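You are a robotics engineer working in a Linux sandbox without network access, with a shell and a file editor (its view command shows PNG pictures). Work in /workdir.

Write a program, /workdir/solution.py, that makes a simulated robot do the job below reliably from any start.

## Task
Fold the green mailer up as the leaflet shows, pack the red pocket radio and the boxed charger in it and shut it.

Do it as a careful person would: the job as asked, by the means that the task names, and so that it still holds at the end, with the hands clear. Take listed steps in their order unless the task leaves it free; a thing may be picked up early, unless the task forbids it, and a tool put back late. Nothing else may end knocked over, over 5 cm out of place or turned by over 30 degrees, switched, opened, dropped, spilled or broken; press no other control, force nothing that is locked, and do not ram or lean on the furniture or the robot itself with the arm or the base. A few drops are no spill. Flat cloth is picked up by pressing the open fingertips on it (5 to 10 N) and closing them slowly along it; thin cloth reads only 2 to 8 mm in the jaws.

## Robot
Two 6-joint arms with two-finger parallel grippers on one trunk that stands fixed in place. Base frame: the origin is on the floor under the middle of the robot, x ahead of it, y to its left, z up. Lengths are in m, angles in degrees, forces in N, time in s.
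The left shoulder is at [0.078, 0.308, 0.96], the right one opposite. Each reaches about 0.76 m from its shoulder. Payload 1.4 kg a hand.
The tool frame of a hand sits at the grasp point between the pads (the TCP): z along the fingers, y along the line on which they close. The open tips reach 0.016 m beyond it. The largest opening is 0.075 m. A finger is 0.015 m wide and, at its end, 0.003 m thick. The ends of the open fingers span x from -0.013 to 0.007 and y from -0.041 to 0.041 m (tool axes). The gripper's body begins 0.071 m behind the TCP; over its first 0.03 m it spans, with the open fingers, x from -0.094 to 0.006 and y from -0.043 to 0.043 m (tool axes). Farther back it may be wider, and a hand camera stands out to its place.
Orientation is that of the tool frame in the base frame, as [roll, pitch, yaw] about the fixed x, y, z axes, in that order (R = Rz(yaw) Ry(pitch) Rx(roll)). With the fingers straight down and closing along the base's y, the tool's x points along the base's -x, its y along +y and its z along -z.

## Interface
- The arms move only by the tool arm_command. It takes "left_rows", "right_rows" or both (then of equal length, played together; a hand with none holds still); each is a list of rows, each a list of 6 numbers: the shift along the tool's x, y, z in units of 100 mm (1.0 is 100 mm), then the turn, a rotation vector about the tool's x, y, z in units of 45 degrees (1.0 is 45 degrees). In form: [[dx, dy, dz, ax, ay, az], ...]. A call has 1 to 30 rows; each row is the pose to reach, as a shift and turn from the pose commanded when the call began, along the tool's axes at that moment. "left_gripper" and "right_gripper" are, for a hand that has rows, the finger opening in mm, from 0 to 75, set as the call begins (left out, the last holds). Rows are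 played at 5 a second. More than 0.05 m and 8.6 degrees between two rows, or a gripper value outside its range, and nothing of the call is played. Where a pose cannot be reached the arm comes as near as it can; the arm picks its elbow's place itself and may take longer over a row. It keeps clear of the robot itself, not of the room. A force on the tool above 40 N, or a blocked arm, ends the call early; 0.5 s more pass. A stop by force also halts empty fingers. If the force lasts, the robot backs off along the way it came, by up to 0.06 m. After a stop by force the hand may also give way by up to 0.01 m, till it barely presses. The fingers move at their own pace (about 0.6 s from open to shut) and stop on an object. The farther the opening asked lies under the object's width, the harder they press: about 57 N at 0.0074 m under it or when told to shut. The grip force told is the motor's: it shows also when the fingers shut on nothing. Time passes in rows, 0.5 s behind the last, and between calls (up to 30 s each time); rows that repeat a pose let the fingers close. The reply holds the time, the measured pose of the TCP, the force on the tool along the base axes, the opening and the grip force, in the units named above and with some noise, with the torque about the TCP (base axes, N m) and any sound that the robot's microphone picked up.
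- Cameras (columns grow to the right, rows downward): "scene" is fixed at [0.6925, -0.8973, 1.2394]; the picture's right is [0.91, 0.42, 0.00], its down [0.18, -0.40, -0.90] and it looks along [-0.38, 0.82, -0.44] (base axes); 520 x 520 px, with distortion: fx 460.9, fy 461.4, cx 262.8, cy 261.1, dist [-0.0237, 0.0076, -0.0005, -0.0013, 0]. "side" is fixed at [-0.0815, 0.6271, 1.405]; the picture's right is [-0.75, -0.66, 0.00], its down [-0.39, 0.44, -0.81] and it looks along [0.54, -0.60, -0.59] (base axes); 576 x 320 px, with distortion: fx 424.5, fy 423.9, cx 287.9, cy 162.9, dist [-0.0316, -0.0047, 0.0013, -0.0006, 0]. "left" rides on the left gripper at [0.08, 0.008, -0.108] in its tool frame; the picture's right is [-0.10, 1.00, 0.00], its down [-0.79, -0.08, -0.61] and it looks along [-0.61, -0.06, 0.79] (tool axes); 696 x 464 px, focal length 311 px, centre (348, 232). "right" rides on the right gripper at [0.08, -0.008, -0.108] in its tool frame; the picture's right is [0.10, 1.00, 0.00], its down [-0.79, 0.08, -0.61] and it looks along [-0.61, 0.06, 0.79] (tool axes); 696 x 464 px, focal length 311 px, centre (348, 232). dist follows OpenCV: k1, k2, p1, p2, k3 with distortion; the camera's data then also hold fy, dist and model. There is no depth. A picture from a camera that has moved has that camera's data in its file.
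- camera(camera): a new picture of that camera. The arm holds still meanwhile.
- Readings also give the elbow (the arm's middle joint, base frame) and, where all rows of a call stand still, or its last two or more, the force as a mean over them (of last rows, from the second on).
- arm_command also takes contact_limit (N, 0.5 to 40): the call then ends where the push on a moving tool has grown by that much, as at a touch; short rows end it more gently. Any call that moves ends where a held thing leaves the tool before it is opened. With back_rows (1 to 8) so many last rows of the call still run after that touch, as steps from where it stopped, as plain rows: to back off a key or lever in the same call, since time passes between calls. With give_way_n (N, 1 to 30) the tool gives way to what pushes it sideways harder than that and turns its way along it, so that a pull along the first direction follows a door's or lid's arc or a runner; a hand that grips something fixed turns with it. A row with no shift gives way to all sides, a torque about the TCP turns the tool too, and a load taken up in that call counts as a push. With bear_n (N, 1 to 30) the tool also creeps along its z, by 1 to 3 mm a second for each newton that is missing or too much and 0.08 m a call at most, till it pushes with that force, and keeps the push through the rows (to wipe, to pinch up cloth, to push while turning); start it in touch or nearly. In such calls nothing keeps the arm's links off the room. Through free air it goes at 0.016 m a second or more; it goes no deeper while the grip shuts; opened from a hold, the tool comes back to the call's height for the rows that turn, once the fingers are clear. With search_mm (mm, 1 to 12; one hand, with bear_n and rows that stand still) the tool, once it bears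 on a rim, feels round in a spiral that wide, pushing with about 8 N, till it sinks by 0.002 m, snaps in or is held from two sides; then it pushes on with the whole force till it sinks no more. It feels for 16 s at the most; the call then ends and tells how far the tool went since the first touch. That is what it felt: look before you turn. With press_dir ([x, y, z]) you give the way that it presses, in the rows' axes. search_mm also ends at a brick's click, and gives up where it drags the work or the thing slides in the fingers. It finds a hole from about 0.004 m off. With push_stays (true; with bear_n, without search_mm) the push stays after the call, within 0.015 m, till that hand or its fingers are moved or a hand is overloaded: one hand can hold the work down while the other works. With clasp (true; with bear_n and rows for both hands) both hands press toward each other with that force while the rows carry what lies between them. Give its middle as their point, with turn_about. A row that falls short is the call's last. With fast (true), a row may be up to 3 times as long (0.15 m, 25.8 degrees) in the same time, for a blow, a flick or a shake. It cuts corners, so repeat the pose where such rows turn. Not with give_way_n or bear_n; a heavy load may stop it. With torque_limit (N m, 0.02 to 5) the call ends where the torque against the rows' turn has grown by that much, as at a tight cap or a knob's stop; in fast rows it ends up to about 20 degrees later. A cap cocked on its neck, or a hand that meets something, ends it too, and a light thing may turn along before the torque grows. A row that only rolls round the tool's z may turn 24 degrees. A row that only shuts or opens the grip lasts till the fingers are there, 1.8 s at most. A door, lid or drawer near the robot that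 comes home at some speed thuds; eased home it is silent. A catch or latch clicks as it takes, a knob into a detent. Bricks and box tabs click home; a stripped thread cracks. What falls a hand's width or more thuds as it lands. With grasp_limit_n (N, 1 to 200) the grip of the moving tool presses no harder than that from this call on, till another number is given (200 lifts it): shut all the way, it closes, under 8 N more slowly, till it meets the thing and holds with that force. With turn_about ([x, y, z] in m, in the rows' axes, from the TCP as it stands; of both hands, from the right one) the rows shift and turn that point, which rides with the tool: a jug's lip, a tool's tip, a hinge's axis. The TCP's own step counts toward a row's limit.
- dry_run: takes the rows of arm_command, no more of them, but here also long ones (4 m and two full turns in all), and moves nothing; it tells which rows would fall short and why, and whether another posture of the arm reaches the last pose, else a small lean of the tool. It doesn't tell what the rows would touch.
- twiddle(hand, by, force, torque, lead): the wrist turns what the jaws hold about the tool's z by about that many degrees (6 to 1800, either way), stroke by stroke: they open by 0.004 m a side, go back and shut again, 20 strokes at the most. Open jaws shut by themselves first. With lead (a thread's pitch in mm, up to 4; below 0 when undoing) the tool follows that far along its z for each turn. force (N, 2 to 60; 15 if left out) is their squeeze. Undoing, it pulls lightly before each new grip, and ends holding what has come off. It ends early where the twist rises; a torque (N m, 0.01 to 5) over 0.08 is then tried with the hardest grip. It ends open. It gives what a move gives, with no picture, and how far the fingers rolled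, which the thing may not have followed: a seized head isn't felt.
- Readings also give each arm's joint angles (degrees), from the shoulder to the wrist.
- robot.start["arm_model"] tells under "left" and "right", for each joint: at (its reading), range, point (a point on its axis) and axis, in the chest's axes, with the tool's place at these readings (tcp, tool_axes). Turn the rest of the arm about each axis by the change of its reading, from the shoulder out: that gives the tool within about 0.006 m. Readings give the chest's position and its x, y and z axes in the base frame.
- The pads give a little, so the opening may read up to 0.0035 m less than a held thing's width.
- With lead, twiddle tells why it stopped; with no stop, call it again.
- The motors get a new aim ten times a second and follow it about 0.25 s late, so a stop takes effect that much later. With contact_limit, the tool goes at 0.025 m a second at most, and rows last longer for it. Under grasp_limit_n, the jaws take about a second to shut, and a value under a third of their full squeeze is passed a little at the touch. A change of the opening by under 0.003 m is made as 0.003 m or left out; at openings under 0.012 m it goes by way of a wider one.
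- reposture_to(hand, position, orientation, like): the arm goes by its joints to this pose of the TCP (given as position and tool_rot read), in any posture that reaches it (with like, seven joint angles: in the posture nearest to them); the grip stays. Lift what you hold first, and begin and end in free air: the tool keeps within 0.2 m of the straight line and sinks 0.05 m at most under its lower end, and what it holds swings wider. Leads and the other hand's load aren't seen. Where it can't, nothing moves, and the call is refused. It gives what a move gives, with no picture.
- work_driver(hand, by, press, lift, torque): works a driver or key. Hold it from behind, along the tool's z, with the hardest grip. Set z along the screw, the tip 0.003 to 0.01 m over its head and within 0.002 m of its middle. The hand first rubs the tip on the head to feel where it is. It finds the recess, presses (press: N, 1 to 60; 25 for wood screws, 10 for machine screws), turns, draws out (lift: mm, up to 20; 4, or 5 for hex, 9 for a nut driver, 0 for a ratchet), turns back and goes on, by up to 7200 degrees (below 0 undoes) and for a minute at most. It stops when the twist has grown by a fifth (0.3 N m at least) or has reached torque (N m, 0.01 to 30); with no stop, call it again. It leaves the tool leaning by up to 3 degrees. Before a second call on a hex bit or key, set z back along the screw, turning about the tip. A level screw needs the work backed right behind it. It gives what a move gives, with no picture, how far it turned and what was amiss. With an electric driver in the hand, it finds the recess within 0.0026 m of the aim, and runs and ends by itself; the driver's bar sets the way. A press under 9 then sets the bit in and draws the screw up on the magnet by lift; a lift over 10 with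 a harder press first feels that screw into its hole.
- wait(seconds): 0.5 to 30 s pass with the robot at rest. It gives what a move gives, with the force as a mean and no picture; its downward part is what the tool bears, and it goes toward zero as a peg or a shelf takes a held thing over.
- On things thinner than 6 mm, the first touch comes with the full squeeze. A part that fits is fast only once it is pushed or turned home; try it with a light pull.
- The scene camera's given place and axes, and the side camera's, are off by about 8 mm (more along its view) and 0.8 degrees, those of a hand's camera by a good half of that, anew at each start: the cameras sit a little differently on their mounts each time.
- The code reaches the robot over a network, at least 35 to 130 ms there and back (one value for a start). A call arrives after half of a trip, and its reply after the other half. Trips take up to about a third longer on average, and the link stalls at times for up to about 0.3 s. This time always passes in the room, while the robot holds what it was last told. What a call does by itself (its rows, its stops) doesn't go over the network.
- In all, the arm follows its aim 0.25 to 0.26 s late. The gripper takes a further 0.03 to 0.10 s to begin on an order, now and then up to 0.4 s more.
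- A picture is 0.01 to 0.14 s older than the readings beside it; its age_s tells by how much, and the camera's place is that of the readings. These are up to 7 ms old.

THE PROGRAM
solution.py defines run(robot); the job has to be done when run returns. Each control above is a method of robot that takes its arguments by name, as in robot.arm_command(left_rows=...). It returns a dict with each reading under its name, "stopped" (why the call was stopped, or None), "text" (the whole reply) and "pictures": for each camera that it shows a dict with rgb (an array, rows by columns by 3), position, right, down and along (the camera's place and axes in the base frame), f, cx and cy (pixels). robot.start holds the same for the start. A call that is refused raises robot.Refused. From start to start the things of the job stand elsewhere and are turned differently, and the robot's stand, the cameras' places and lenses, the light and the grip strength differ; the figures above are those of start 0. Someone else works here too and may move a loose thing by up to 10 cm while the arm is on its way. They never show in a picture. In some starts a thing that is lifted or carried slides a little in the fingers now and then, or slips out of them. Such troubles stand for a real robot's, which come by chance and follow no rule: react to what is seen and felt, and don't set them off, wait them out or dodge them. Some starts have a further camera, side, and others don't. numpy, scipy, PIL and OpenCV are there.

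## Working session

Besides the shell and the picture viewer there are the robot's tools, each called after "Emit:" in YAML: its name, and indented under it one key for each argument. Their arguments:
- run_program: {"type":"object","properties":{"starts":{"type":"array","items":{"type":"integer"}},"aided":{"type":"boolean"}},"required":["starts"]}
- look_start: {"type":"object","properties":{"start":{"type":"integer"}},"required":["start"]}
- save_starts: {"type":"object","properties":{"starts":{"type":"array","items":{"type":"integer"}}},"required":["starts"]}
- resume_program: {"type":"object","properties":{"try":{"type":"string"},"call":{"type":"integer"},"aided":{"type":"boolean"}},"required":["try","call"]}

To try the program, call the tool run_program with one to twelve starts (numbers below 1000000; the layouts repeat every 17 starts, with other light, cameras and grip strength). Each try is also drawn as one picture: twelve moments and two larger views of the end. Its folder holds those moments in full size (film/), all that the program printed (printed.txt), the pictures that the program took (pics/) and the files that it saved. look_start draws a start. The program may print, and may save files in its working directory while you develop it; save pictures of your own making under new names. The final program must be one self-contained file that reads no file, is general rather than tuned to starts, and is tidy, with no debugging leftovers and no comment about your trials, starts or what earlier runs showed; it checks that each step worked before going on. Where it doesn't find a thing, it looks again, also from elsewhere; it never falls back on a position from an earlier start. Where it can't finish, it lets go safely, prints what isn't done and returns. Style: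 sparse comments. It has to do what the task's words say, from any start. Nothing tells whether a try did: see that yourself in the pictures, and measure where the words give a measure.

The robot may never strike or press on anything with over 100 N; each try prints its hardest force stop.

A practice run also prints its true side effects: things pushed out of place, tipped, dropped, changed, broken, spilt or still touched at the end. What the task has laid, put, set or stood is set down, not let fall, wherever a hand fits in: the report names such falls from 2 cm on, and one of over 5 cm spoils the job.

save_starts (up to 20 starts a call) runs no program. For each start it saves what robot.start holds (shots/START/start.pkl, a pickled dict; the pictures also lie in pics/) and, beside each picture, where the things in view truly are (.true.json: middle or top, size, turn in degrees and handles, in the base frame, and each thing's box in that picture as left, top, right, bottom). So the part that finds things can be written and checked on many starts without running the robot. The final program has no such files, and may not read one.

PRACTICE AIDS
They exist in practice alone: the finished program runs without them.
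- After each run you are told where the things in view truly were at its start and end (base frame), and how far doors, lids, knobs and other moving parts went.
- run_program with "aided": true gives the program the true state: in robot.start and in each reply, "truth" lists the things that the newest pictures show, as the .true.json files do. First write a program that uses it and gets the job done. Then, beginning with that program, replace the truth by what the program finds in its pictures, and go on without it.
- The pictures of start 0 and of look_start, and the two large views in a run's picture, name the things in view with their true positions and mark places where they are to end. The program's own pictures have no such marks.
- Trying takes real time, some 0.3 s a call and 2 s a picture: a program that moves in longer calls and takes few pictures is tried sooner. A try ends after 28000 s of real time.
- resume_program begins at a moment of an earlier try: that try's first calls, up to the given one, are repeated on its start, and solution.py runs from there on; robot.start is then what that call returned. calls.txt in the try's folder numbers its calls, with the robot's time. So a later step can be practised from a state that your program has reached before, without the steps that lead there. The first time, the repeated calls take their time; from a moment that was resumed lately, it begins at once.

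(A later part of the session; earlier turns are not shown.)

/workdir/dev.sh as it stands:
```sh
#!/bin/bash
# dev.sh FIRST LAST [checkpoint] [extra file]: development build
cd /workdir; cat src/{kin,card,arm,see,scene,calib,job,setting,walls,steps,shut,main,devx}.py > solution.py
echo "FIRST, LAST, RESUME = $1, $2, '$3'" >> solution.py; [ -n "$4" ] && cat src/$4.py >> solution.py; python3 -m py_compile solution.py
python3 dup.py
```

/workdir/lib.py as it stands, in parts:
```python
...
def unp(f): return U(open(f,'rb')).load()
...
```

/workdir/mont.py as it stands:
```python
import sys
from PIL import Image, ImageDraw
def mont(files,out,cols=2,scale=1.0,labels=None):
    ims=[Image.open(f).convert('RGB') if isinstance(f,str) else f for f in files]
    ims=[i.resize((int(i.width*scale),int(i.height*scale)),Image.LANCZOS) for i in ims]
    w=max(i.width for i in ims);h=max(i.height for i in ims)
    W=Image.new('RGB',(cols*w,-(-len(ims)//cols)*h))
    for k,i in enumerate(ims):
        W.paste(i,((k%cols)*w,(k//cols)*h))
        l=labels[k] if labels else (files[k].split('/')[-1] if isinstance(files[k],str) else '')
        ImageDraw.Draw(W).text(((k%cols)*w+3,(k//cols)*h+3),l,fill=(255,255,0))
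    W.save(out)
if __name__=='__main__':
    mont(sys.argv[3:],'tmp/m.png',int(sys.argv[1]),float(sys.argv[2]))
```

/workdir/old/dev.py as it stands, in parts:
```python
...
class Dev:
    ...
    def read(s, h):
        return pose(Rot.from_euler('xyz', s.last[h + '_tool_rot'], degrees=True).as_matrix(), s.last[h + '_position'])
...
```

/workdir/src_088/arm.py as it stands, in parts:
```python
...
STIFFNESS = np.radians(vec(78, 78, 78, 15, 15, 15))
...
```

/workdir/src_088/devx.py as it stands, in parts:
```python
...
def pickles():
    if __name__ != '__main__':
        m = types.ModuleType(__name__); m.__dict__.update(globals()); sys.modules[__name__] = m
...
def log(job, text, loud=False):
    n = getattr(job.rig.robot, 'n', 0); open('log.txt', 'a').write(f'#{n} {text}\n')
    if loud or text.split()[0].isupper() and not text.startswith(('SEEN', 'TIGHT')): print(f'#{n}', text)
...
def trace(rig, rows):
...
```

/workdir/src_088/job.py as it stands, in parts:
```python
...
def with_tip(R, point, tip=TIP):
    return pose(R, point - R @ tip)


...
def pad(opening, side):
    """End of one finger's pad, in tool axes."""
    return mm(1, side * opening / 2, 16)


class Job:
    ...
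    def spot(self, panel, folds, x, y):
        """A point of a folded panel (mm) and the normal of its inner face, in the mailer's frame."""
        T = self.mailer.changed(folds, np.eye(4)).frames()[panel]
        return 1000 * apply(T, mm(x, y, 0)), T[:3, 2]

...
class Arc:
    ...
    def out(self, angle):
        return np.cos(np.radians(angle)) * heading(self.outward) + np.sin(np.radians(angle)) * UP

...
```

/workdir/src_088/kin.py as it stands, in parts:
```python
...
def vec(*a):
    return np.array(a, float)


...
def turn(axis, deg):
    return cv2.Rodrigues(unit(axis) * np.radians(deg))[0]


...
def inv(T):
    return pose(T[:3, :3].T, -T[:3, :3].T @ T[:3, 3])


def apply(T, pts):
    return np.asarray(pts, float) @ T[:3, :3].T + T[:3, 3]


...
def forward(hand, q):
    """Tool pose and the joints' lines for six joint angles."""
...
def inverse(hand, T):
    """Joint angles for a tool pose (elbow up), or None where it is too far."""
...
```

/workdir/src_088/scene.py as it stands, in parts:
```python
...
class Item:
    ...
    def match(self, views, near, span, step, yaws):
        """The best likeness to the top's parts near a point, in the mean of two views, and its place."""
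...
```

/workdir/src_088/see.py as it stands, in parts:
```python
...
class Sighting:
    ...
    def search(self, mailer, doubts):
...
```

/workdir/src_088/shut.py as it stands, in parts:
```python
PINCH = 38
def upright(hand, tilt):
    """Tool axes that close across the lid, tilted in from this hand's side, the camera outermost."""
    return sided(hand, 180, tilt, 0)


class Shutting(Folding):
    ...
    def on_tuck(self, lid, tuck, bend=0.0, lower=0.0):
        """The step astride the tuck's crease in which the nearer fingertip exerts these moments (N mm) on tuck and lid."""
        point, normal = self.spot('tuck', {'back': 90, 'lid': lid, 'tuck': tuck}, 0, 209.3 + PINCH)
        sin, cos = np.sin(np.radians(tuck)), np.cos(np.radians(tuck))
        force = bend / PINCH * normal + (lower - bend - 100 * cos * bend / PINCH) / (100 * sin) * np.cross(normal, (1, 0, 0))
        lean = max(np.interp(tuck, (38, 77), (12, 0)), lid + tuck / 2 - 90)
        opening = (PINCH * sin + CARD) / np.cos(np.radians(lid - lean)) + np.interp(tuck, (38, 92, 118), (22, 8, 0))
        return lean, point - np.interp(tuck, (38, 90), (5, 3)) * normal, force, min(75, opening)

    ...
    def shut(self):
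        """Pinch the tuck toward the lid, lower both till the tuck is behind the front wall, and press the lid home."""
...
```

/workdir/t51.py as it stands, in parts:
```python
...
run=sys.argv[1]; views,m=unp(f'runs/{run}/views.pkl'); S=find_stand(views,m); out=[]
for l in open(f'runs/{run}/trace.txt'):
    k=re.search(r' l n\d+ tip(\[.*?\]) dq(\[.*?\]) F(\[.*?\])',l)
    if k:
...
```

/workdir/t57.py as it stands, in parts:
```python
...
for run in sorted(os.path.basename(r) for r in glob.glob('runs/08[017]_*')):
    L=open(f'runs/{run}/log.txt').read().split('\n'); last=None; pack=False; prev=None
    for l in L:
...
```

View /workdir/runs/088_start64/film.png

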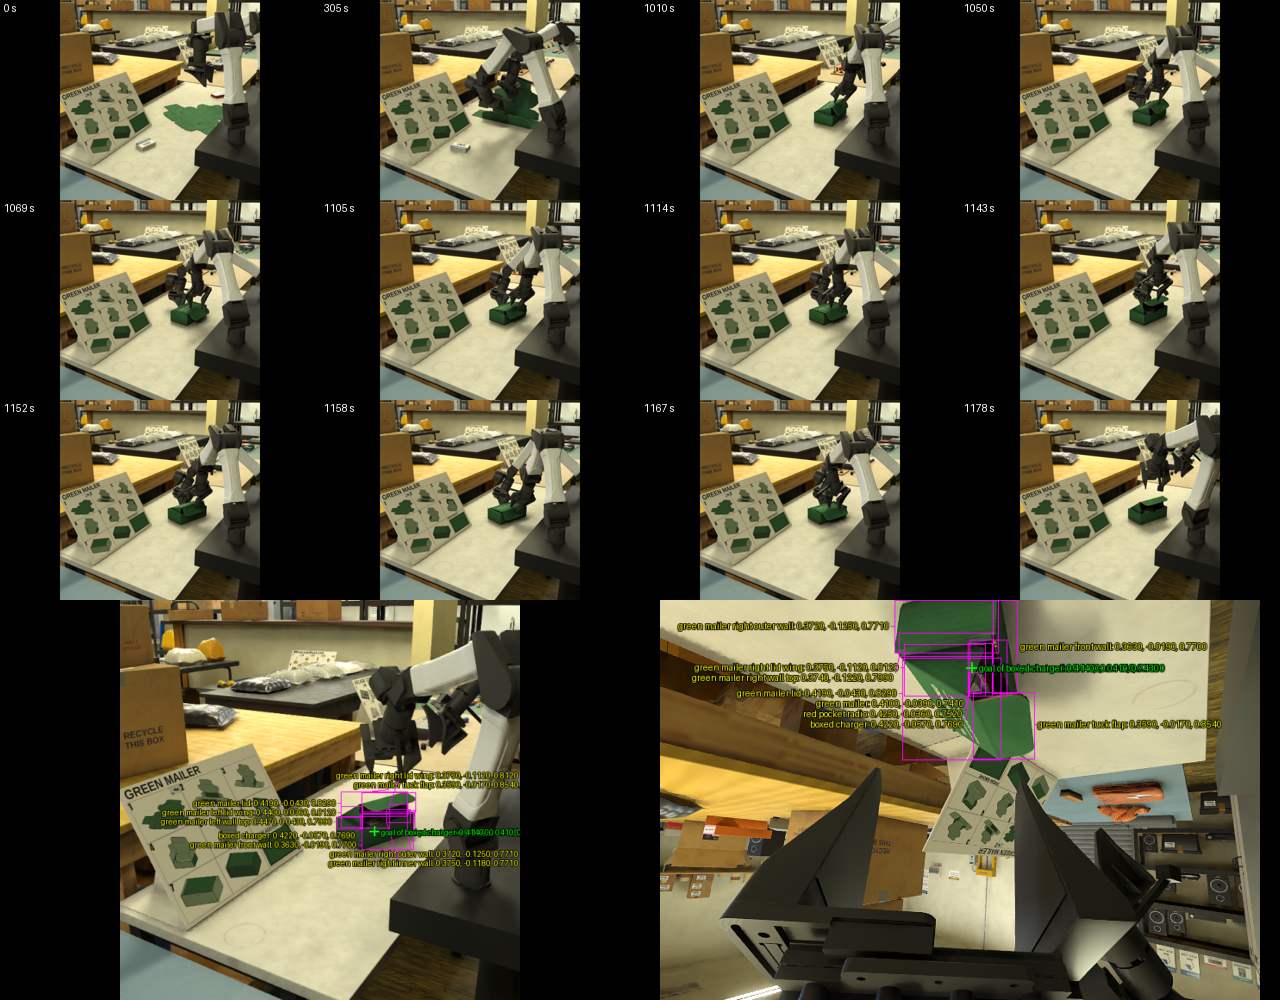

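```bash
cd /workdir && cat > t60.py <<'EOF'
from lib import *
import re
def rows(run):
    L=open(f'runs/{run}/log.txt').read().split('\n'); out=[]
    tr={int(l.split()[0][1:]):l for l in open(f'runs/{run}/trace.txt') if ' l n' in l}
    for l in L:
        m=re.match(r'#(\d+) w lean(\S+) w(\d+)/(\S+) grip(\S+) err\[(.*?)\] lid (\S+) tuck (\S+) box (\[.*?\]|None)',l)
        if m and 'None' not in (m[7],m[8],m[9]):
            n=int(m[1]); t=tr.get(n-2)
            if not t: continue
            tip=eval(re.search(r'tip(\[.*?\])',t)[1]); dq=eval(re.search(r'dq(\[.*?\])',t)[1])
            out.append((n,float(m[2]),float(m[4]),float(m[5]),np.array(m[6].split(),float),float(m[7]),float(m[8]),np.array(m[9][1:-1].split(),float),np.array(tip,float),np.array(dq)))
    return out
def table(run,ck=None,k=9):
    job,_=unp(f'runs/{ck or run}/ck_9.pkl'); R=rows(run); b0=R[0][7]; s=''
    for n,lean,w,g,err,lid,tuck,box,tip,dq in R[:k]:
        P=job.mailer.place; Rt=P[:3,:3]@turn((1,0,0),lean)@upright('left',20)
        T=with_tip(Rt,tip/1000); tp=pad(w,-np.sign((P[:3,:3].T@Rt)[1,1]))
        near=1000*apply(inv(P)@T,tp); near[1]-=(box-b0)[0]
        c=vec(51.4-100*np.sin(np.radians(lid)),59.25+100*np.cos(np.radians(lid))); a=np.radians(lid+tuck)
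        d=near[1:]-c; r=d@(-np.sin(a),np.cos(a)); h=d@(np.cos(a),np.sin(a))
        arm=job.arms['left']; q=inverse('left',inv(arm.base)@T); tool,lines=forward('left',q)
        J=np.array([np.cross(ax,apply(tool,tp)-cc) for cc,ax in lines])
        F=P[:3,:3].T@np.linalg.lstsq(J[:5],-(STIFFNESS*dq)[:5],rcond=None)[0]
        s+=f' | {lid:.0f}/{tuck:.0f} r{r:.0f} h{h:.0f} F{F[1]:.1f},{F[2]:.1f}'
    print(run[4:].replace('start',''),s)
if __name__=='__main__':
  for run in sorted(glob.glob('runs/08[78]_*')):
    try: table(run[5:],k=8)
    except Exception as e: print(run,repr(e))
EOF
python3 t60.py
```

```text
40  | 4/38 r33 h6 F-0.9,-0.2 | 12/46 r36 h3 F-0.3,-1.7 | 14/57 r33 h3 F-1.1,-2.8 | 16/71 r33 h2 F0.9,-4.7 | 18/85 r33 h1 F0.4,-4.7 | 25/100 r32 h1 F2.0,-4.8 | 32/112 r32 h0 F1.6,-4.6 | 34/118 r32 h3 F0.6,-4.3
runs/087_start43 FileNotFoundError(2, 'No such file or directory')
45  | 4/38 r34 h6 F-0.3,-0.2 | 11/45 r35 h2 F-1.0,-1.0 | 13/56 r36 h1 F0.1,-3.0 | 16/69 r33 h1 F0.2,-3.8 | 18/85 r34 h0 F1.2,-4.1 | 21/97 r33 h-0 F1.3,-4.6 | 23/118 r40 h0 F1.2,-4.7 | 26/127 r40 h2 F0.2,-4.3
47  | 4/38 r36 h4 F-0.0,-0.5 | 10/45 r36 h2 F-2.0,-1.3 | 13/60 r34 h1 F-0.5,-3.1 | 15/73 r34 h1 F-0.4,-3.7 | 15/90 r36 h1 F0.8,-4.6 | 19/104 r36 h1 F0.8,-4.3 | 28/117 r37 h2 F2.1,-5.2 | 29/124 r37 h2 F1.1,-4.9
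49  | 3/38 r32 h7 F0.7,-0.9 | 11/45 r35 h2 F0.2,-1.5 | 14/56 r33 h3 F-0.4,-2.6 | 17/69 r32 h2 F-0.4,-3.4 | 20/82 r32 h2 F0.7,-4.3 | 25/95 r31 h1 F2.4,-5.1 | 36/104 r31 h1 F2.1,-4.1 | 38/112 r30 h1 F1.4,-4.5
50  | 8/41 r39 h2 F-0.4,-0.6 | 11/53 r38 h1 F-0.7,-1.9 | 13/63 r38 h0 F-0.8,-3.1 | 14/76 r37 h1 F0.7,-5.1 | 16/99 r37 h0 F0.8,-3.6 | 17/108 r37 h2 F0.0,-3.6 | 16/124 r46 h3 F0.7,-4.9 | 20/129 r43 h3 F-1.7,-4.1
51  | 3/38 r34 h5 F-0.2,-0.2 | 10/44 r35 h2 F-0.5,-1.6 | 13/58 r33 h1 F-1.1,-2.3 | 15/71 r33 h1 F0.8,-4.1 | 17/87 r32 h1 F1.1,-4.5 | 20/104 r33 h0 F1.5,-4.5 | 20/125 r43 h2 F1.9,-5.1 | 23/130 r42 h3 F0.5,-4.5
runs/087_start52 FileNotFoundError(2, 'No such file or directory')
53  | 2/38 r34 h5 F0.4,-0.6 | 10/46 r36 h0 F0.6,-1.7 | 13/54 r34 h1 F0.3,-3.3 | 16/69 r33 h1 F1.8,-4.9 | 19/82 r34 h2 F2.5,-5.6 | 24/100 r33 h2 F2.4,-4.9 | 30/111 r36 h2 F3.1,-5.9 | 32/122 r35 h3 F1.6,-5.1
59  | 3/40 r35 h5 F1.5,-1.1 | 11/48 r37 h1 F0.7,-1.4 | 12/58 r35 h2 F0.4,-3.1 | 14/70 r36 h-0 F1.1,-4.6 | 16/88 r35 h0 F1.6,-4.7 | 21/100 r36 h-0 F2.0,-4.6 | 27/114 r37 h1 F1.4,-4.8 | 29/122 r36 h2 F0.3,-4.6
61  | 2/37 r34 h4 F-0.3,-0.2 | 10/44 r37 h0 F-0.7,-1.3 | 13/56 r35 h1 F-1.3,-2.5 | 15/69 r35 h1 F-0.7,-3.5 | 18/85 r35 h1 F1.2,-4.3 | 21/98 r34 h1 F2.0,-5.4 | 20/122 r44 h3 F0.9,-5.1 | 23/130 r42 h4 F-0.9,-4.1
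65  | 3/38 r32 h6 F-0.3,-0.2 | 11/46 r36 h2 F0.5,-1.9 | 14/56 r33 h2 F-0.6,-2.5 | 15/71 r33 h2 F-0.4,-3.6 | 19/87 r32 h1 F1.4,-4.0 | 20/100 r33 h1 F1.1,-4.4 | 24/120 r41 h1 F2.0,-4.5 | 21/131 r40 h-2 F0.5,-4.1
52  | 4/39 r34 h4 F-0.1,-0.3 | 10/48 r37 h1 F-0.7,-1.2 | 13/56 r36 h1 F-1.0,-2.5 | 14/71 r35 h-0 F-0.8,-3.8 | 16/86 r36 h0 F0.1,-4.3 | 21/100 r34 h1 F0.4,-4.4 | 28/114 r37 h2 F2.3,-5.8 | 30/123 r37 h2 F0.0,-4.6
54  | 3/39 r34 h6 F-1.5,0.3 | 10/45 r38 h1 F-1.1,-1.4 | 12/59 r37 h2 F-1.7,-2.6 | 14/73 r35 h1 F-0.7,-3.7 | 15/93 r36 h1 F-0.2,-3.5 | 19/108 r35 h2 F-0.1,-3.1 | 17/125 r46 h4 F0.4,-4.6 | 16/135 r49 h5 F-2.6,-2.6
55  | 4/38 r34 h7 F-0.5,-0.7 | 11/47 r35 h3 F-0.3,-1.7 | 14/59 r33 h4 F0.0,-3.0 | 16/71 r32 h2 F0.4,-4.3 | 19/89 r33 h1 F1.6,-4.0 | 21/101 r32 h1 F2.0,-4.9 | 25/118 r37 h1 F2.6,-5.8 | 27/126 r36 h2 F0.9,-5.6
56  | 4/39 r34 h5 F1.2,-0.9 | 10/48 r36 h1 F-0.1,-1.4 | 13/57 r34 h2 F-0.3,-3.0 | 15/71 r34 h1 F0.8,-4.3 | 16/85 r35 h-1 F0.7,-4.8 | 21/99 r35 h1 F1.3,-5.1 | 32/115 r34 h1 F2.3,-5.0 | 32/119 r36 h1 F1.7,-4.7
57  | 5/40 r35 h7 F-0.5,-0.5 | 11/50 r36 h3 F-0.3,-1.6 | 14/60 r33 h3 F-0.8,-2.8 | 15/74 r32 h4 F-0.1,-4.4 | 17/93 r33 h1 F0.4,-3.9 | 23/101 r33 h1 F0.9,-3.8 | 30/114 r35 h0 F0.8,-3.8 | 31/125 r35 h2 F1.1,-4.4
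58  | 3/38 r34 h5 F-0.5,-0.1 | 11/45 r36 h2 F-1.2,-1.1 | 13/56 r35 h1 F-0.7,-2.9 | 15/69 r35 h1 F-0.2,-4.2 | 17/88 r34 h1 F0.9,-4.7 | 20/102 r35 h1 F1.1,-4.8 | 31/116 r35 h2 F2.9,-5.4 | 31/122 r35 h3 F1.7,-5.3
60  | 3/39 r34 h5 F0.2,-0.6 | 11/47 r35 h2 F-0.0,-1.3 | 13/57 r35 h2 F-0.9,-2.4 | 16/69 r32 h1 F-0.6,-3.5 | 17/85 r33 h1 F-0.1,-4.2 | 23/100 r34 h0 F1.1,-4.0 | 29/113 r35 h-0 F2.5,-5.2 | 30/121 r35 h1 F0.1,-4.5
62  | 3/39 r35 h5 F0.1,-0.5 | 11/46 r36 h1 F-0.4,-1.3 | 13/56 r36 h1 F0.6,-3.2 | 14/70 r35 h1 F1.5,-4.9 | 17/91 r35 h2 F0.9,-3.7 | 20/103 r35 h2 F1.3,-4.7 | 27/116 r38 h2 F2.3,-5.1 | 28/125 r39 h4 F1.0,-4.9
63  | 3/40 r34 h8 F-1.4,-0.4 | 11/48 r34 h3 F-0.5,-1.5 | 14/58 r34 h3 F-0.9,-2.6 | 16/70 r32 h2 F-0.1,-4.0 | 19/84 r30 h2 F0.5,-4.7 | 25/97 r31 h2 F1.3,-4.8 | 35/104 r30 h0 F1.5,-5.1 | 36/108 r30 h2 F1.4,-6.1
64  | 3/39 r32 h4 F0.1,-0.3 | 10/44 r35 h1 F-0.4,-1.3 | 13/56 r33 h3 F-0.2,-3.0 | 15/69 r33 h2 F0.7,-4.5 | 20/82 r33 h2 F2.1,-5.5 | 26/96 r32 h3 F2.4,-5.6 | 39/98 r31 h3 F2.0,-4.2 | 43/92 r27 h2 F1.1,-4.5
66  | 3/38 r36 h4 F0.3,-0.9 | 10/49 r38 h1 F0.5,-1.6 | 12/58 r38 h1 F-0.1,-3.0 | 14/71 r36 h1 F0.7,-4.8 | 16/94 r36 h3 F1.4,-4.7 | 19/105 r36 h3 F1.7,-5.0 | 19/124 r44 h4 F2.2,-6.3 | 20/133 r46 h6 F-0.1,-4.6
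69  | 5/38 r35 h4 F-1.2,0.2 | 11/48 r37 h1 F-1.2,-0.8 | 13/58 r36 h1 F-1.3,-2.4 | 14/72 r35 h0 F-1.0,-3.5 | 17/92 r34 h1 F-0.5,-3.1 | 20/103 r36 h1 F0.0,-3.1 | 27/114 r37 h1 F0.9,-4.0 | 30/118 r36 h1 F-0.3,-4.0
```

```bash
cd /workdir && python3 - <<'EOF'
p='src/shut.py'; s=open(p).read()
s=s.replace("""        point, normal = self.spot('tuck', {'back': 90, 'lid': lid, 'tuck': tuck}, 0, 209.3 + PINCH)
        sin, cos""","""        creep = np.interp(tuck, (92, 118), (5, 0))
        point, normal = self.spot('tuck', {'back': 90, 'lid': lid, 'tuck': tuck}, 0, 209.3 + PINCH + creep)
        sin, cos""")
open(p,'w').write(s)
EOF
grep -h "ck 9" runs/088_start64/log.txt runs/088_start63/log.txt runs/087_start49/log.txt runs/088_start54/log.txt runs/088_start66/log.txt runs/087_start50/log.txt
./dev.sh -1 0 088_start64/ck_9.pkl,088_start63/ck_9.pkl,087_start49/ck_9.pkl,088_start54/ck_9.pkl,088_start66/ck_9.pkl,087_start50/ck_9.pkl
```

```text
#497 ck 9 call 497
#517 w lean0 w45/46.0 grip1.2 err[-3. -9. -2.] lid 26 tuck 96 box [368. -35.] r[-53. 151.]
#520 w lean0 w40/40.9 grip2.7 err[ 0.  1. -4.] lid 39 tuck 98 box [385. -39.] r[-53. 151.]
#527 w lean4 w37/36.6 grip2.2 err[ 0. -3.  4.] lid 43 tuck 92 box [385. -39.] r[-53. 149.]
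#519 ck 9 call 519
#539 w lean0 w45/46.0 grip1.3 err[-3. -7. -3.] lid 25 tuck 97 box [364. -33.] r[-63. 150.]
#564 w lean22 w40/40.0 grip0.6 err[ -2.  -3. -11.] lid 82 tuck 96 box [378. -34.] r[-64. 149.]
#567 w lean8 w50/50.0 grip0.5 err[ -7.  -4. -10.] lid 84 tuck 95 box [377. -33.] r[-64. 149.]
#570 w lean0 w62/62.0 grip0.5 err[-8.  2. -8.] lid 89 tuck 91 box [377. -33.] r[-64. 149.]
#548 ck 9 call 548
#568 w lean0 w45/45.8 grip1.4 err[-3. -8. -3.] lid 25 tuck 95 box [374. -31.] r[-49. 150.]
#589 w lean22 w40/39.7 grip1.0 err[ -3.  -4. -12.] lid 83 tuck 96 box [387. -33.] r[-49. 150.]
#592 w lean8 w50/49.6 grip0.0 err[-10.  -7. -12.] lid 85 tuck 95 box [385. -32.] r[-50. 150.]
#595 w lean0 w62/61.8 grip0.1 err[-10.  -1. -10.] lid 90 tuck 90 box [385. -32.] r[-50. 150.]
#528 ck 9 call 528
#545 w lean0 w50/49.0 grip0.4 err[-1. -2. -3.] lid 15 tuck 93 box [371. -39.] r[-50. 150.]
#575 w lean0 w62/61.6 grip0.7 err[-1.  4. -2.] lid 81 tuck 98 box [368. -39.] r[-50. 151.]
#517 ck 9 call 517
#534 w lean0 w50/48.7 grip0.5 err[-2. -3. -3.] lid 16 tuck 94 box [375. -30.] r[-59. 152.]
#564 w lean0 w62/61.6 grip0.4 err[-2.  4. -2.] lid 81 tuck 98 box [374. -30.] r[-59. 152.]
#533 ck 9 call 533
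#550 w lean0 w49/49.8 grip0.3 err[-1. -1. -7.] lid 16 tuck 99 box [373. -41.] r[-61. 149.]
#577 w lean8 w50/50.1 grip0.6 err[-3. -1. -7.] lid 78 tuck 99 box [374. -41.] r[-61. 149.]
#580 w lean0 w62/62.1 grip0.4 err[-5.  3. -5.] lid 84 tuck 96 box [373. -41.] r[-61. 149.]
```

Emit:
resume_program:
  try: "088_start64"
  call: 497
  aided: true

```text
start 64: the program ran to its end; ended at 1032 s after 59 calls; force stops 0; side effects: none; picture: runs/089_start64/film.png
truly, at the start (base frame, m): green mailer middle [0.395, -0.043, 0.741], turned 150.0 degrees; red pocket radio middle [0.375, -0.462, 0.749], turned -123.0 degrees; green mailer inside top [0.393, -0.046, 0.743], turned 150.0 degrees; boxed charger middle [0.438, 0.331, 0.748], turned -108.0 degrees; green mailer right wall top middle [0.261, 0.035, 0.741], turned to -0.0 degrees (shut 90.0, open 0.0); green mailer right inner wall middle [0.234, 0.051, 0.741], turned to -0.0 degrees (shut 90.0, open 0.0); green mailer right outer wall middle [0.289, 0.019, 0.741], turned to -0.0 degrees (shut 90.0, open 0.0); green mailer right front ear middle [0.338, 0.082, 0.741], turned to -0.0 degrees (shut 90.0, open 0.0); green mailer right back ear middle [0.258, -0.054, 0.741], turned to 0.0 degrees (shut 90.0, open 0.0); green mailer front wall middle [0.436, 0.026, 0.741], turned to 0.0 degrees (shut 90.0, open 0.0); green mailer right lid wing middle [0.225, -0.129, 0.741], turned to 0.0 degrees (shut 90.0, open 0.0); green mailer back wall middle [0.354, -0.113, 0.741], turned to -0.0 degrees (shut 90.0, open 0.0); green mailer lid middle [0.314, -0.181, 0.741], turned to -0.0 degrees (shut 90.0, open 0.0); green mailer left front ear middle [0.532, -0.032, 0.741], turned to -0.0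 degrees (shut 90.0, open 0.0); green mailer tuck flap middle [0.276, -0.245, 0.741], turned to -0.0 degrees (shut 90.0, open 0.0); green mailer left outer wall middle [0.501, -0.105, 0.741], turned to -0.0 degrees (shut 90.0, open 0.0)
truly, at the end (base frame, m): green mailer middle [0.364, -0.036, 0.741], turned -91.0 degrees; red pocket radio middle [0.372, -0.028, 0.752], turned -89.0 degrees; green mailer inside top [0.368, -0.036, 0.743], turned -91.0 degrees; boxed charger middle [0.375, -0.051, 0.769], turned -90.0 degrees; green mailer right wall top middle [0.363, -0.126, 0.799], turned to 94.8 degrees (shut 90.0, open 0.0); green mailer right front ear middle [0.333, -0.125, 0.769], turned to 89.4 degrees (shut 90.0, open 0.0); green mailer right outer wall middle [0.363, -0.129, 0.771], turned to 89.5 degrees (shut 90.0, open 0.0); green mailer right inner wall middle [0.363, -0.122, 0.771], turned to 84.5 degrees (shut 90.0, open 0.0); green mailer right lid wing middle [0.364, -0.116, 0.776], turned to 93.0 degrees (shut 90.0, open 0.0); green mailer right back ear middle [0.391, -0.126, 0.769], turned to 89.5 degrees (shut 90.0, open 0.0); leaflet middle [0.624, 0.35, 0.873], turned -90.0 degrees; green mailer left wall top middle [0.365, 0.055, 0.799], turned to 94.4 degrees (shut 90.0, open 0.0); green mailer left front ear middle [0.335, 0.055, 0.769], turned to 89.4 degrees (shut 90.0, open 0.0); green mailer left outer wall middle [0.365, 0.058, 0.771], turned to 89.5 degrees (shut 90.0, open 0.0); green mailer left inner wall middle [0.365, 0.051, 0.771], turned to 84.8 degrees (shut 90.0, open 0.0); green mailer left lid wing middle [0.366, 0.045, 0.776], turned to 92.8 degrees (shut 90.0, open 0.0)
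truly, parts that move: green mailer right wall top turns from 90 (shut) to 0 (open) degrees: -0 at the start, -0 to 112.1 on the way, 94.8 at the end; green mailer right inner wall turns from 90 (shut) to 0 (open) degrees: -0 at the start, -1 to 109.4 on the way, 84.5 at the end; green mailer right outer wall turns from 90 (shut) to 0 (open) degrees: -0 at the start, -0 to 90.4 on the way, 89.5 at the end; green mailer right front ear turns from 90 (shut) to 0 (open) degrees: -0 at the start, -23.8 to 168.6 on the way, 89.4 at the end; green mailer right back ear turns from 90 (shut) to 0 (open) degrees: 0 at the start, -24.7 to 159.7 on the way, 89.5 at the end; green mailer front wall turns from 90 (shut) to 0 (open) degrees: 0 at the start, 0 to 145.2 on the way, 89.1 at the end; green mailer right lid wing turns from 90 (shut) to 0 (open) degrees: 0 at the start, -2.3 to 172 on the way, 93 at the end; green mailer back wall turns from 90 (shut) to 0 (open) degrees: -0 at the start, -0 to 148.1 on the way, 91.3 at the end
from 088_start64/ck_9.pkl
DONE 556 98
```

```bash
cd /workdir; grep "lean\|SEEN\|STOP" runs/089_start64/log.txt | cut -c1-130; python3 -c "
from t60 import *
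table('089_start64','088_start64')"
```

```text
#502 w lean12 w49/48.6 grip0.0 err[-1.  0. -4.] lid 3 tuck 39 box [366. -35.] r[-54. 150.]
#505 w lean8 w51/51.5 grip0.1 err[-1. -0. -2.] lid 11 tuck 46 box [366. -35.] r[-54. 150.]
#508 w lean4 w52/51.5 grip0.1 err[-2.  2.  0.] lid 13 tuck 58 box [366. -35.] r[-54. 150.]
#511 w lean0 w52/51.6 grip0.6 err[-3. -0. -1.] lid 15 tuck 73 box [366. -35.] r[-53. 150.]
#514 w lean0 w50/48.7 grip0.8 err[-2. -5. -2.] lid 18 tuck 88 box [366. -35.] r[-53. 150.]
#517 w lean0 w45/45.8 grip0.7 err[-3. -6. -4.] lid 22 tuck 103 box [366. -35.] r[-53. 150.]
#520 w lean0 w40/40.4 grip1.4 err[-1.  6. -1.] lid 20 tuck 125 box [367. -35.] r[-53. 150.]
#523 w lean4 w37/36.0 grip1.9 err[1. 7. 2.] lid 22 tuck 133 box [367. -35.] r[-53. 151.]
#526 w lean13 w37/36.1 grip2.5 err[1. 6. 3.] lid 31 tuck 133 box [367. -35.] r[-53. 151.]
#529 w lean22 w37/36.1 grip2.7 err[2. 3. 5.] lid 42 tuck 133 box [364. -36.] r[-53. 151.]
#532 w lean32 w37/36.2 grip2.9 err[2. 1. 5.] lid 52 tuck 132 box [364. -36.] r[-53. 151.]
#535 w lean42 w37/36.3 grip4.4 err[ 2. -2.  2.] lid 66 tuck 130 box [364. -36.] r[-53. 151.]
#538 w lean22 w40/38.7 grip3.8 err[ 0. -5. -7.] lid 77 tuck 114 box [363. -36.] r[-53. 151.]
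#541 w lean8 w50/49.7 grip0.1 err[-1. -0. -5.] lid 77 tuck 100 box [364. -36.] r[-53. 151.]
#544 w lean0 w62/61.8 grip0.0 err[-2.  5. -2.] lid 82 tuck 97 box [364. -36.] r[-53. 151.]
#547 w lean0 w62/61.9 grip0.6 err[-1.  4. -1.] lid 91 tuck 88 box [364. -36.] r[-53. 151.]
#550 w lean0 w62/61.9 grip0.7 err[-1.  5.  1.] lid 91 tuck 88 box [364. -36.] r[-53. 151.]
#555 SEEN [364. -32.] -90 moved [-3.  0.] -1 mis 0.652>0.018 err [0.0, 4.0, 1] l=83/-99 t=85/-99
64  | 3/39 r38 h5 F1.1,-0.8 | 11/46 r40 h2 F0.4,-1.5 | 13/58 r39 h2 F-0.1,-2.7 | 15/73 r38 h2 F0.6,-4.0 | 18/88 r39 h2 F1.5,-4.2 | 22/103 r37 h3 F2.3,-4.3 | 20/125 r45 h5 F1.7,-4.5 | 22/133 r45 h6 F-0.4,-3.0 | 31/133 r45 h7 F-2.3,-2.1
```

Emit:
resume_program:
  try: "088_start54"
  call: 528
  aided: true

```text
start 54: the program ran to its end; ended at 1081 s after 59 calls; force stops 0; side effects: none; picture: runs/090_start54/film.png
truly, at the start (base frame, m): green mailer middle [0.428, 0.019, 0.741], turned -82.0 degrees; red pocket radio middle [0.429, -0.363, 0.749], turned 87.0 degrees; green mailer inside top [0.432, 0.02, 0.743], turned -82.0 degrees; boxed charger middle [0.352, 0.433, 0.748], turned -139.0 degrees; green mailer left wall top middle [0.406, 0.173, 0.741], turned to -0.0 degrees (shut 90.0, open 0.0); green mailer left inner wall middle [0.401, 0.204, 0.741], turned to -0.0 degrees (shut 90.0, open 0.0); green mailer right front ear middle [0.365, -0.103, 0.741], turned to -0.0 degrees (shut 90.0, open 0.0); green mailer left front ear middle [0.333, 0.12, 0.741], turned to -0.0 degrees (shut 90.0, open 0.0); green mailer left outer wall middle [0.41, 0.141, 0.741], turned to -0.0 degrees (shut 90.0, open 0.0); green mailer front wall middle [0.348, 0.008, 0.741],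 turned to 0.0 degrees (shut 90.0, open 0.0); green mailer right outer wall middle [0.445, -0.102, 0.741], turned to -0.0 degrees (shut 90.0, open 0.0); green mailer left back ear middle [0.49, 0.142, 0.741], turned to 0.0 degrees (shut 90.0, open 0.0); green mailer right wall top middle [0.449, -0.134, 0.741], turned to -0.0 degrees (shut 90.0, open 0.0); green mailer right inner wall middle [0.454, -0.165, 0.741], turned to -0.0 degrees (shut 90.0, open 0.0); green mailer right back ear middle [0.522, -0.081, 0.741], turned to 0.0 degrees (shut 90.0, open 0.0); green mailer back wall middle [0.507, 0.031, 0.741], turned to -0.0 degrees (shut 90.0, open 0.0)
truly, at the end (base frame, m): green mailer middle [0.372, -0.039, 0.741], turned -90.0 degrees; red pocket radio middle [0.38, -0.029, 0.752], turned -90.0 degrees; green mailer inside top [0.376, -0.039, 0.743], turned -90.0 degrees; boxed charger middle [0.382, -0.051, 0.769], turned 89.0 degrees; green mailer right wall top middle [0.372, -0.129, 0.799], turned to 94.8 degrees (shut 90.0, open 0.0); leaflet middle [0.622, 0.389, 0.873], turned -86.0 degrees; green mailer right front ear middle [0.342, -0.129, 0.769], turned to 89.4 degrees (shut 90.0, open 0.0); green mailer right outer wall middle [0.372, -0.133, 0.771], turned to 89.5 degrees (shut 90.0, open 0.0); green mailer right inner wall middle [0.372, -0.126, 0.771], turned to 84.5 degrees (shut 90.0, open 0.0); green mailer right lid wing middle [0.373, -0.121, 0.776], turned to 91.0 degrees (shut 90.0, open 0.0); green mailer right back ear middle [0.4, -0.129, 0.769], turned to 89.5 degrees (shut 90.0, open 0.0); green mailer left wall top middle [0.373, 0.051, 0.799], turned to 94.8 degrees (shut 90.0, open 0.0); green mailer left front ear middle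 [0.343, 0.051, 0.769], turned to 89.4 degrees (shut 90.0, open 0.0); green mailer left outer wall middle [0.373, 0.054, 0.771], turned to 89.5 degrees (shut 90.0, open 0.0); green mailer left inner wall middle [0.373, 0.047, 0.771], turned to 84.5 degrees (shut 90.0, open 0.0); green mailer left lid wing middle [0.374, 0.042, 0.776], turned to 92.7 degrees (shut 90.0, open 0.0)
truly, parts that move: green mailer left wall top turns from 90 (shut) to 0 (open) degrees: -0 at the start, -0 to 99.3 on the way, 94.8 at the end; green mailer left inner wall turns from 90 (shut) to 0 (open) degrees: -0 at the start, -2 to 108.8 on the way, 84.5 at the end; green mailer right front ear turns from 90 (shut) to 0 (open) degrees: -0 at the start, -21.5 to 171.3 on the way, 89.4 at the end; green mailer left front ear turns from 90 (shut) to 0 (open) degrees: -0 at the start, -21.5 to 168 on the way, 89.4 at the end; green mailer left outer wall turns from 90 (shut) to 0 (open) degrees: -0 at the start, -0 to 90.4 on the way, 89.5 at the end; green mailer front wall turns from 90 (shut) to 0 (open) degrees: 0 at the start, 0 to 144.4 on the way, 89.1 at the end; green mailer right outer wall turns from 90 (shut) to 0 (open) degrees: -0 at the start, -0 to 90.4 on the way, 89.5 at the end; green mailer left back ear turns from 90 (shut) to 0 (open) degrees: 0 at the start, -24.5 to 155.1 on the way, 89.5 at the end
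from 088_start54/ck_9.pkl
DONE 587 94
```

```bash
cd /workdir; grep "lean\|SEEN\|STOP" runs/090_start54/log.txt | cut -c1-130; python3 -c "
from t60 import *
table('090_start54','088_start54',12)"
```

```text
#533 w lean11 w49/48.6 grip0.1 err[-1.  2. -3.] lid 3 tuck 38 box [372. -39.] r[-50. 150.]
#536 w lean7 w51/51.7 grip0.1 err[-0. -2. -3.] lid 11 tuck 48 box [372. -39.] r[-50. 150.]
#539 w lean3 w53/51.7 grip0.2 err[-1.  2.  1.] lid 12 tuck 58 box [372. -39.] r[-50. 150.]
#542 w lean0 w52/51.7 grip0.0 err[-2. -0. -0.] lid 15 tuck 71 box [372. -39.] r[-50. 150.]
#545 w lean0 w50/49.0 grip0.1 err[-2. -3. -4.] lid 18 tuck 90 box [372. -39.] r[-50. 150.]
#548 w lean0 w45/46.0 grip0.7 err[-2. -4. -2.] lid 19 tuck 102 box [372. -39.] r[-50. 150.]
#551 w lean0 w40/40.3 grip0.8 err[-2.  6.  2.] lid 19 tuck 121 box [372. -39.] r[-49. 150.]
#554 w lean4 w37/35.3 grip1.8 err[0. 7. 3.] lid 21 tuck 131 box [372. -39.] r[-50. 150.]
#557 w lean13 w37/35.7 grip3.0 err[1. 4. 4.] lid 32 tuck 131 box [372. -39.] r[-50. 150.]
#560 w lean22 w37/35.7 grip3.4 err[1. 3. 4.] lid 43 tuck 130 box [372. -39.] r[-50. 150.]
#563 w lean32 w37/35.7 grip3.9 err[ 0. -1.  1.] lid 57 tuck 128 box [372. -39.] r[-50. 150.]
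#566 w lean42 w37/35.7 grip4.2 err[ 0. -3. -2.] lid 70 tuck 126 box [372. -39.] r[-50. 150.]
#569 w lean22 w40/40.3 grip3.5 err[-1. -4. -8.] lid 77 tuck 104 box [372. -40.] r[-50. 150.]
#572 w lean8 w50/50.5 grip0.0 err[-3. -1. -7.] lid 78 tuck 99 box [372. -39.] r[-50. 150.]
#575 w lean0 w62/62.3 grip0.3 err[-3.  3. -4.] lid 83 tuck 96 box [372. -39.] r[-49. 150.]
#578 w lean0 w62/62.3 grip0.5 err[-2.  3. -3.] lid 91 tuck 88 box [372. -39.] r[-49. 150.]
#581 w lean0 w62/62.3 grip0.4 err[-2.  3. -0.] lid 91 tuck 88 box [372. -39.] r[-49. 150.]
#586 SEEN [363. -32.] -89 moved [-3.  0.] -0 mis 0.665>0.022 err [-9.0, 7.0, 1] l=83/91 t=85/-99
54  | 3/38 r39 h5 F-2.1,0.4 | 11/48 r41 h1 F-1.3,-0.3 | 12/58 r41 h1 F-1.2,-2.3 | 15/71 r38 h1 F-0.7,-3.6 | 18/90 r38 h1 F-0.3,-3.1 | 19/102 r40 h2 F1.0,-3.8 | 19/121 r43 h2 F0.0,-4.4 | 21/131 r44 h5 F-0.8,-4.1 | 32/131 r42 h5 F-1.5,-3.5 | 43/130 r41 h4 F-0.8,-4.3 | 57/128 r38 h5 F-0.8,-3.8 | 70/126 r36 h4 F-0.8,-2.5
```

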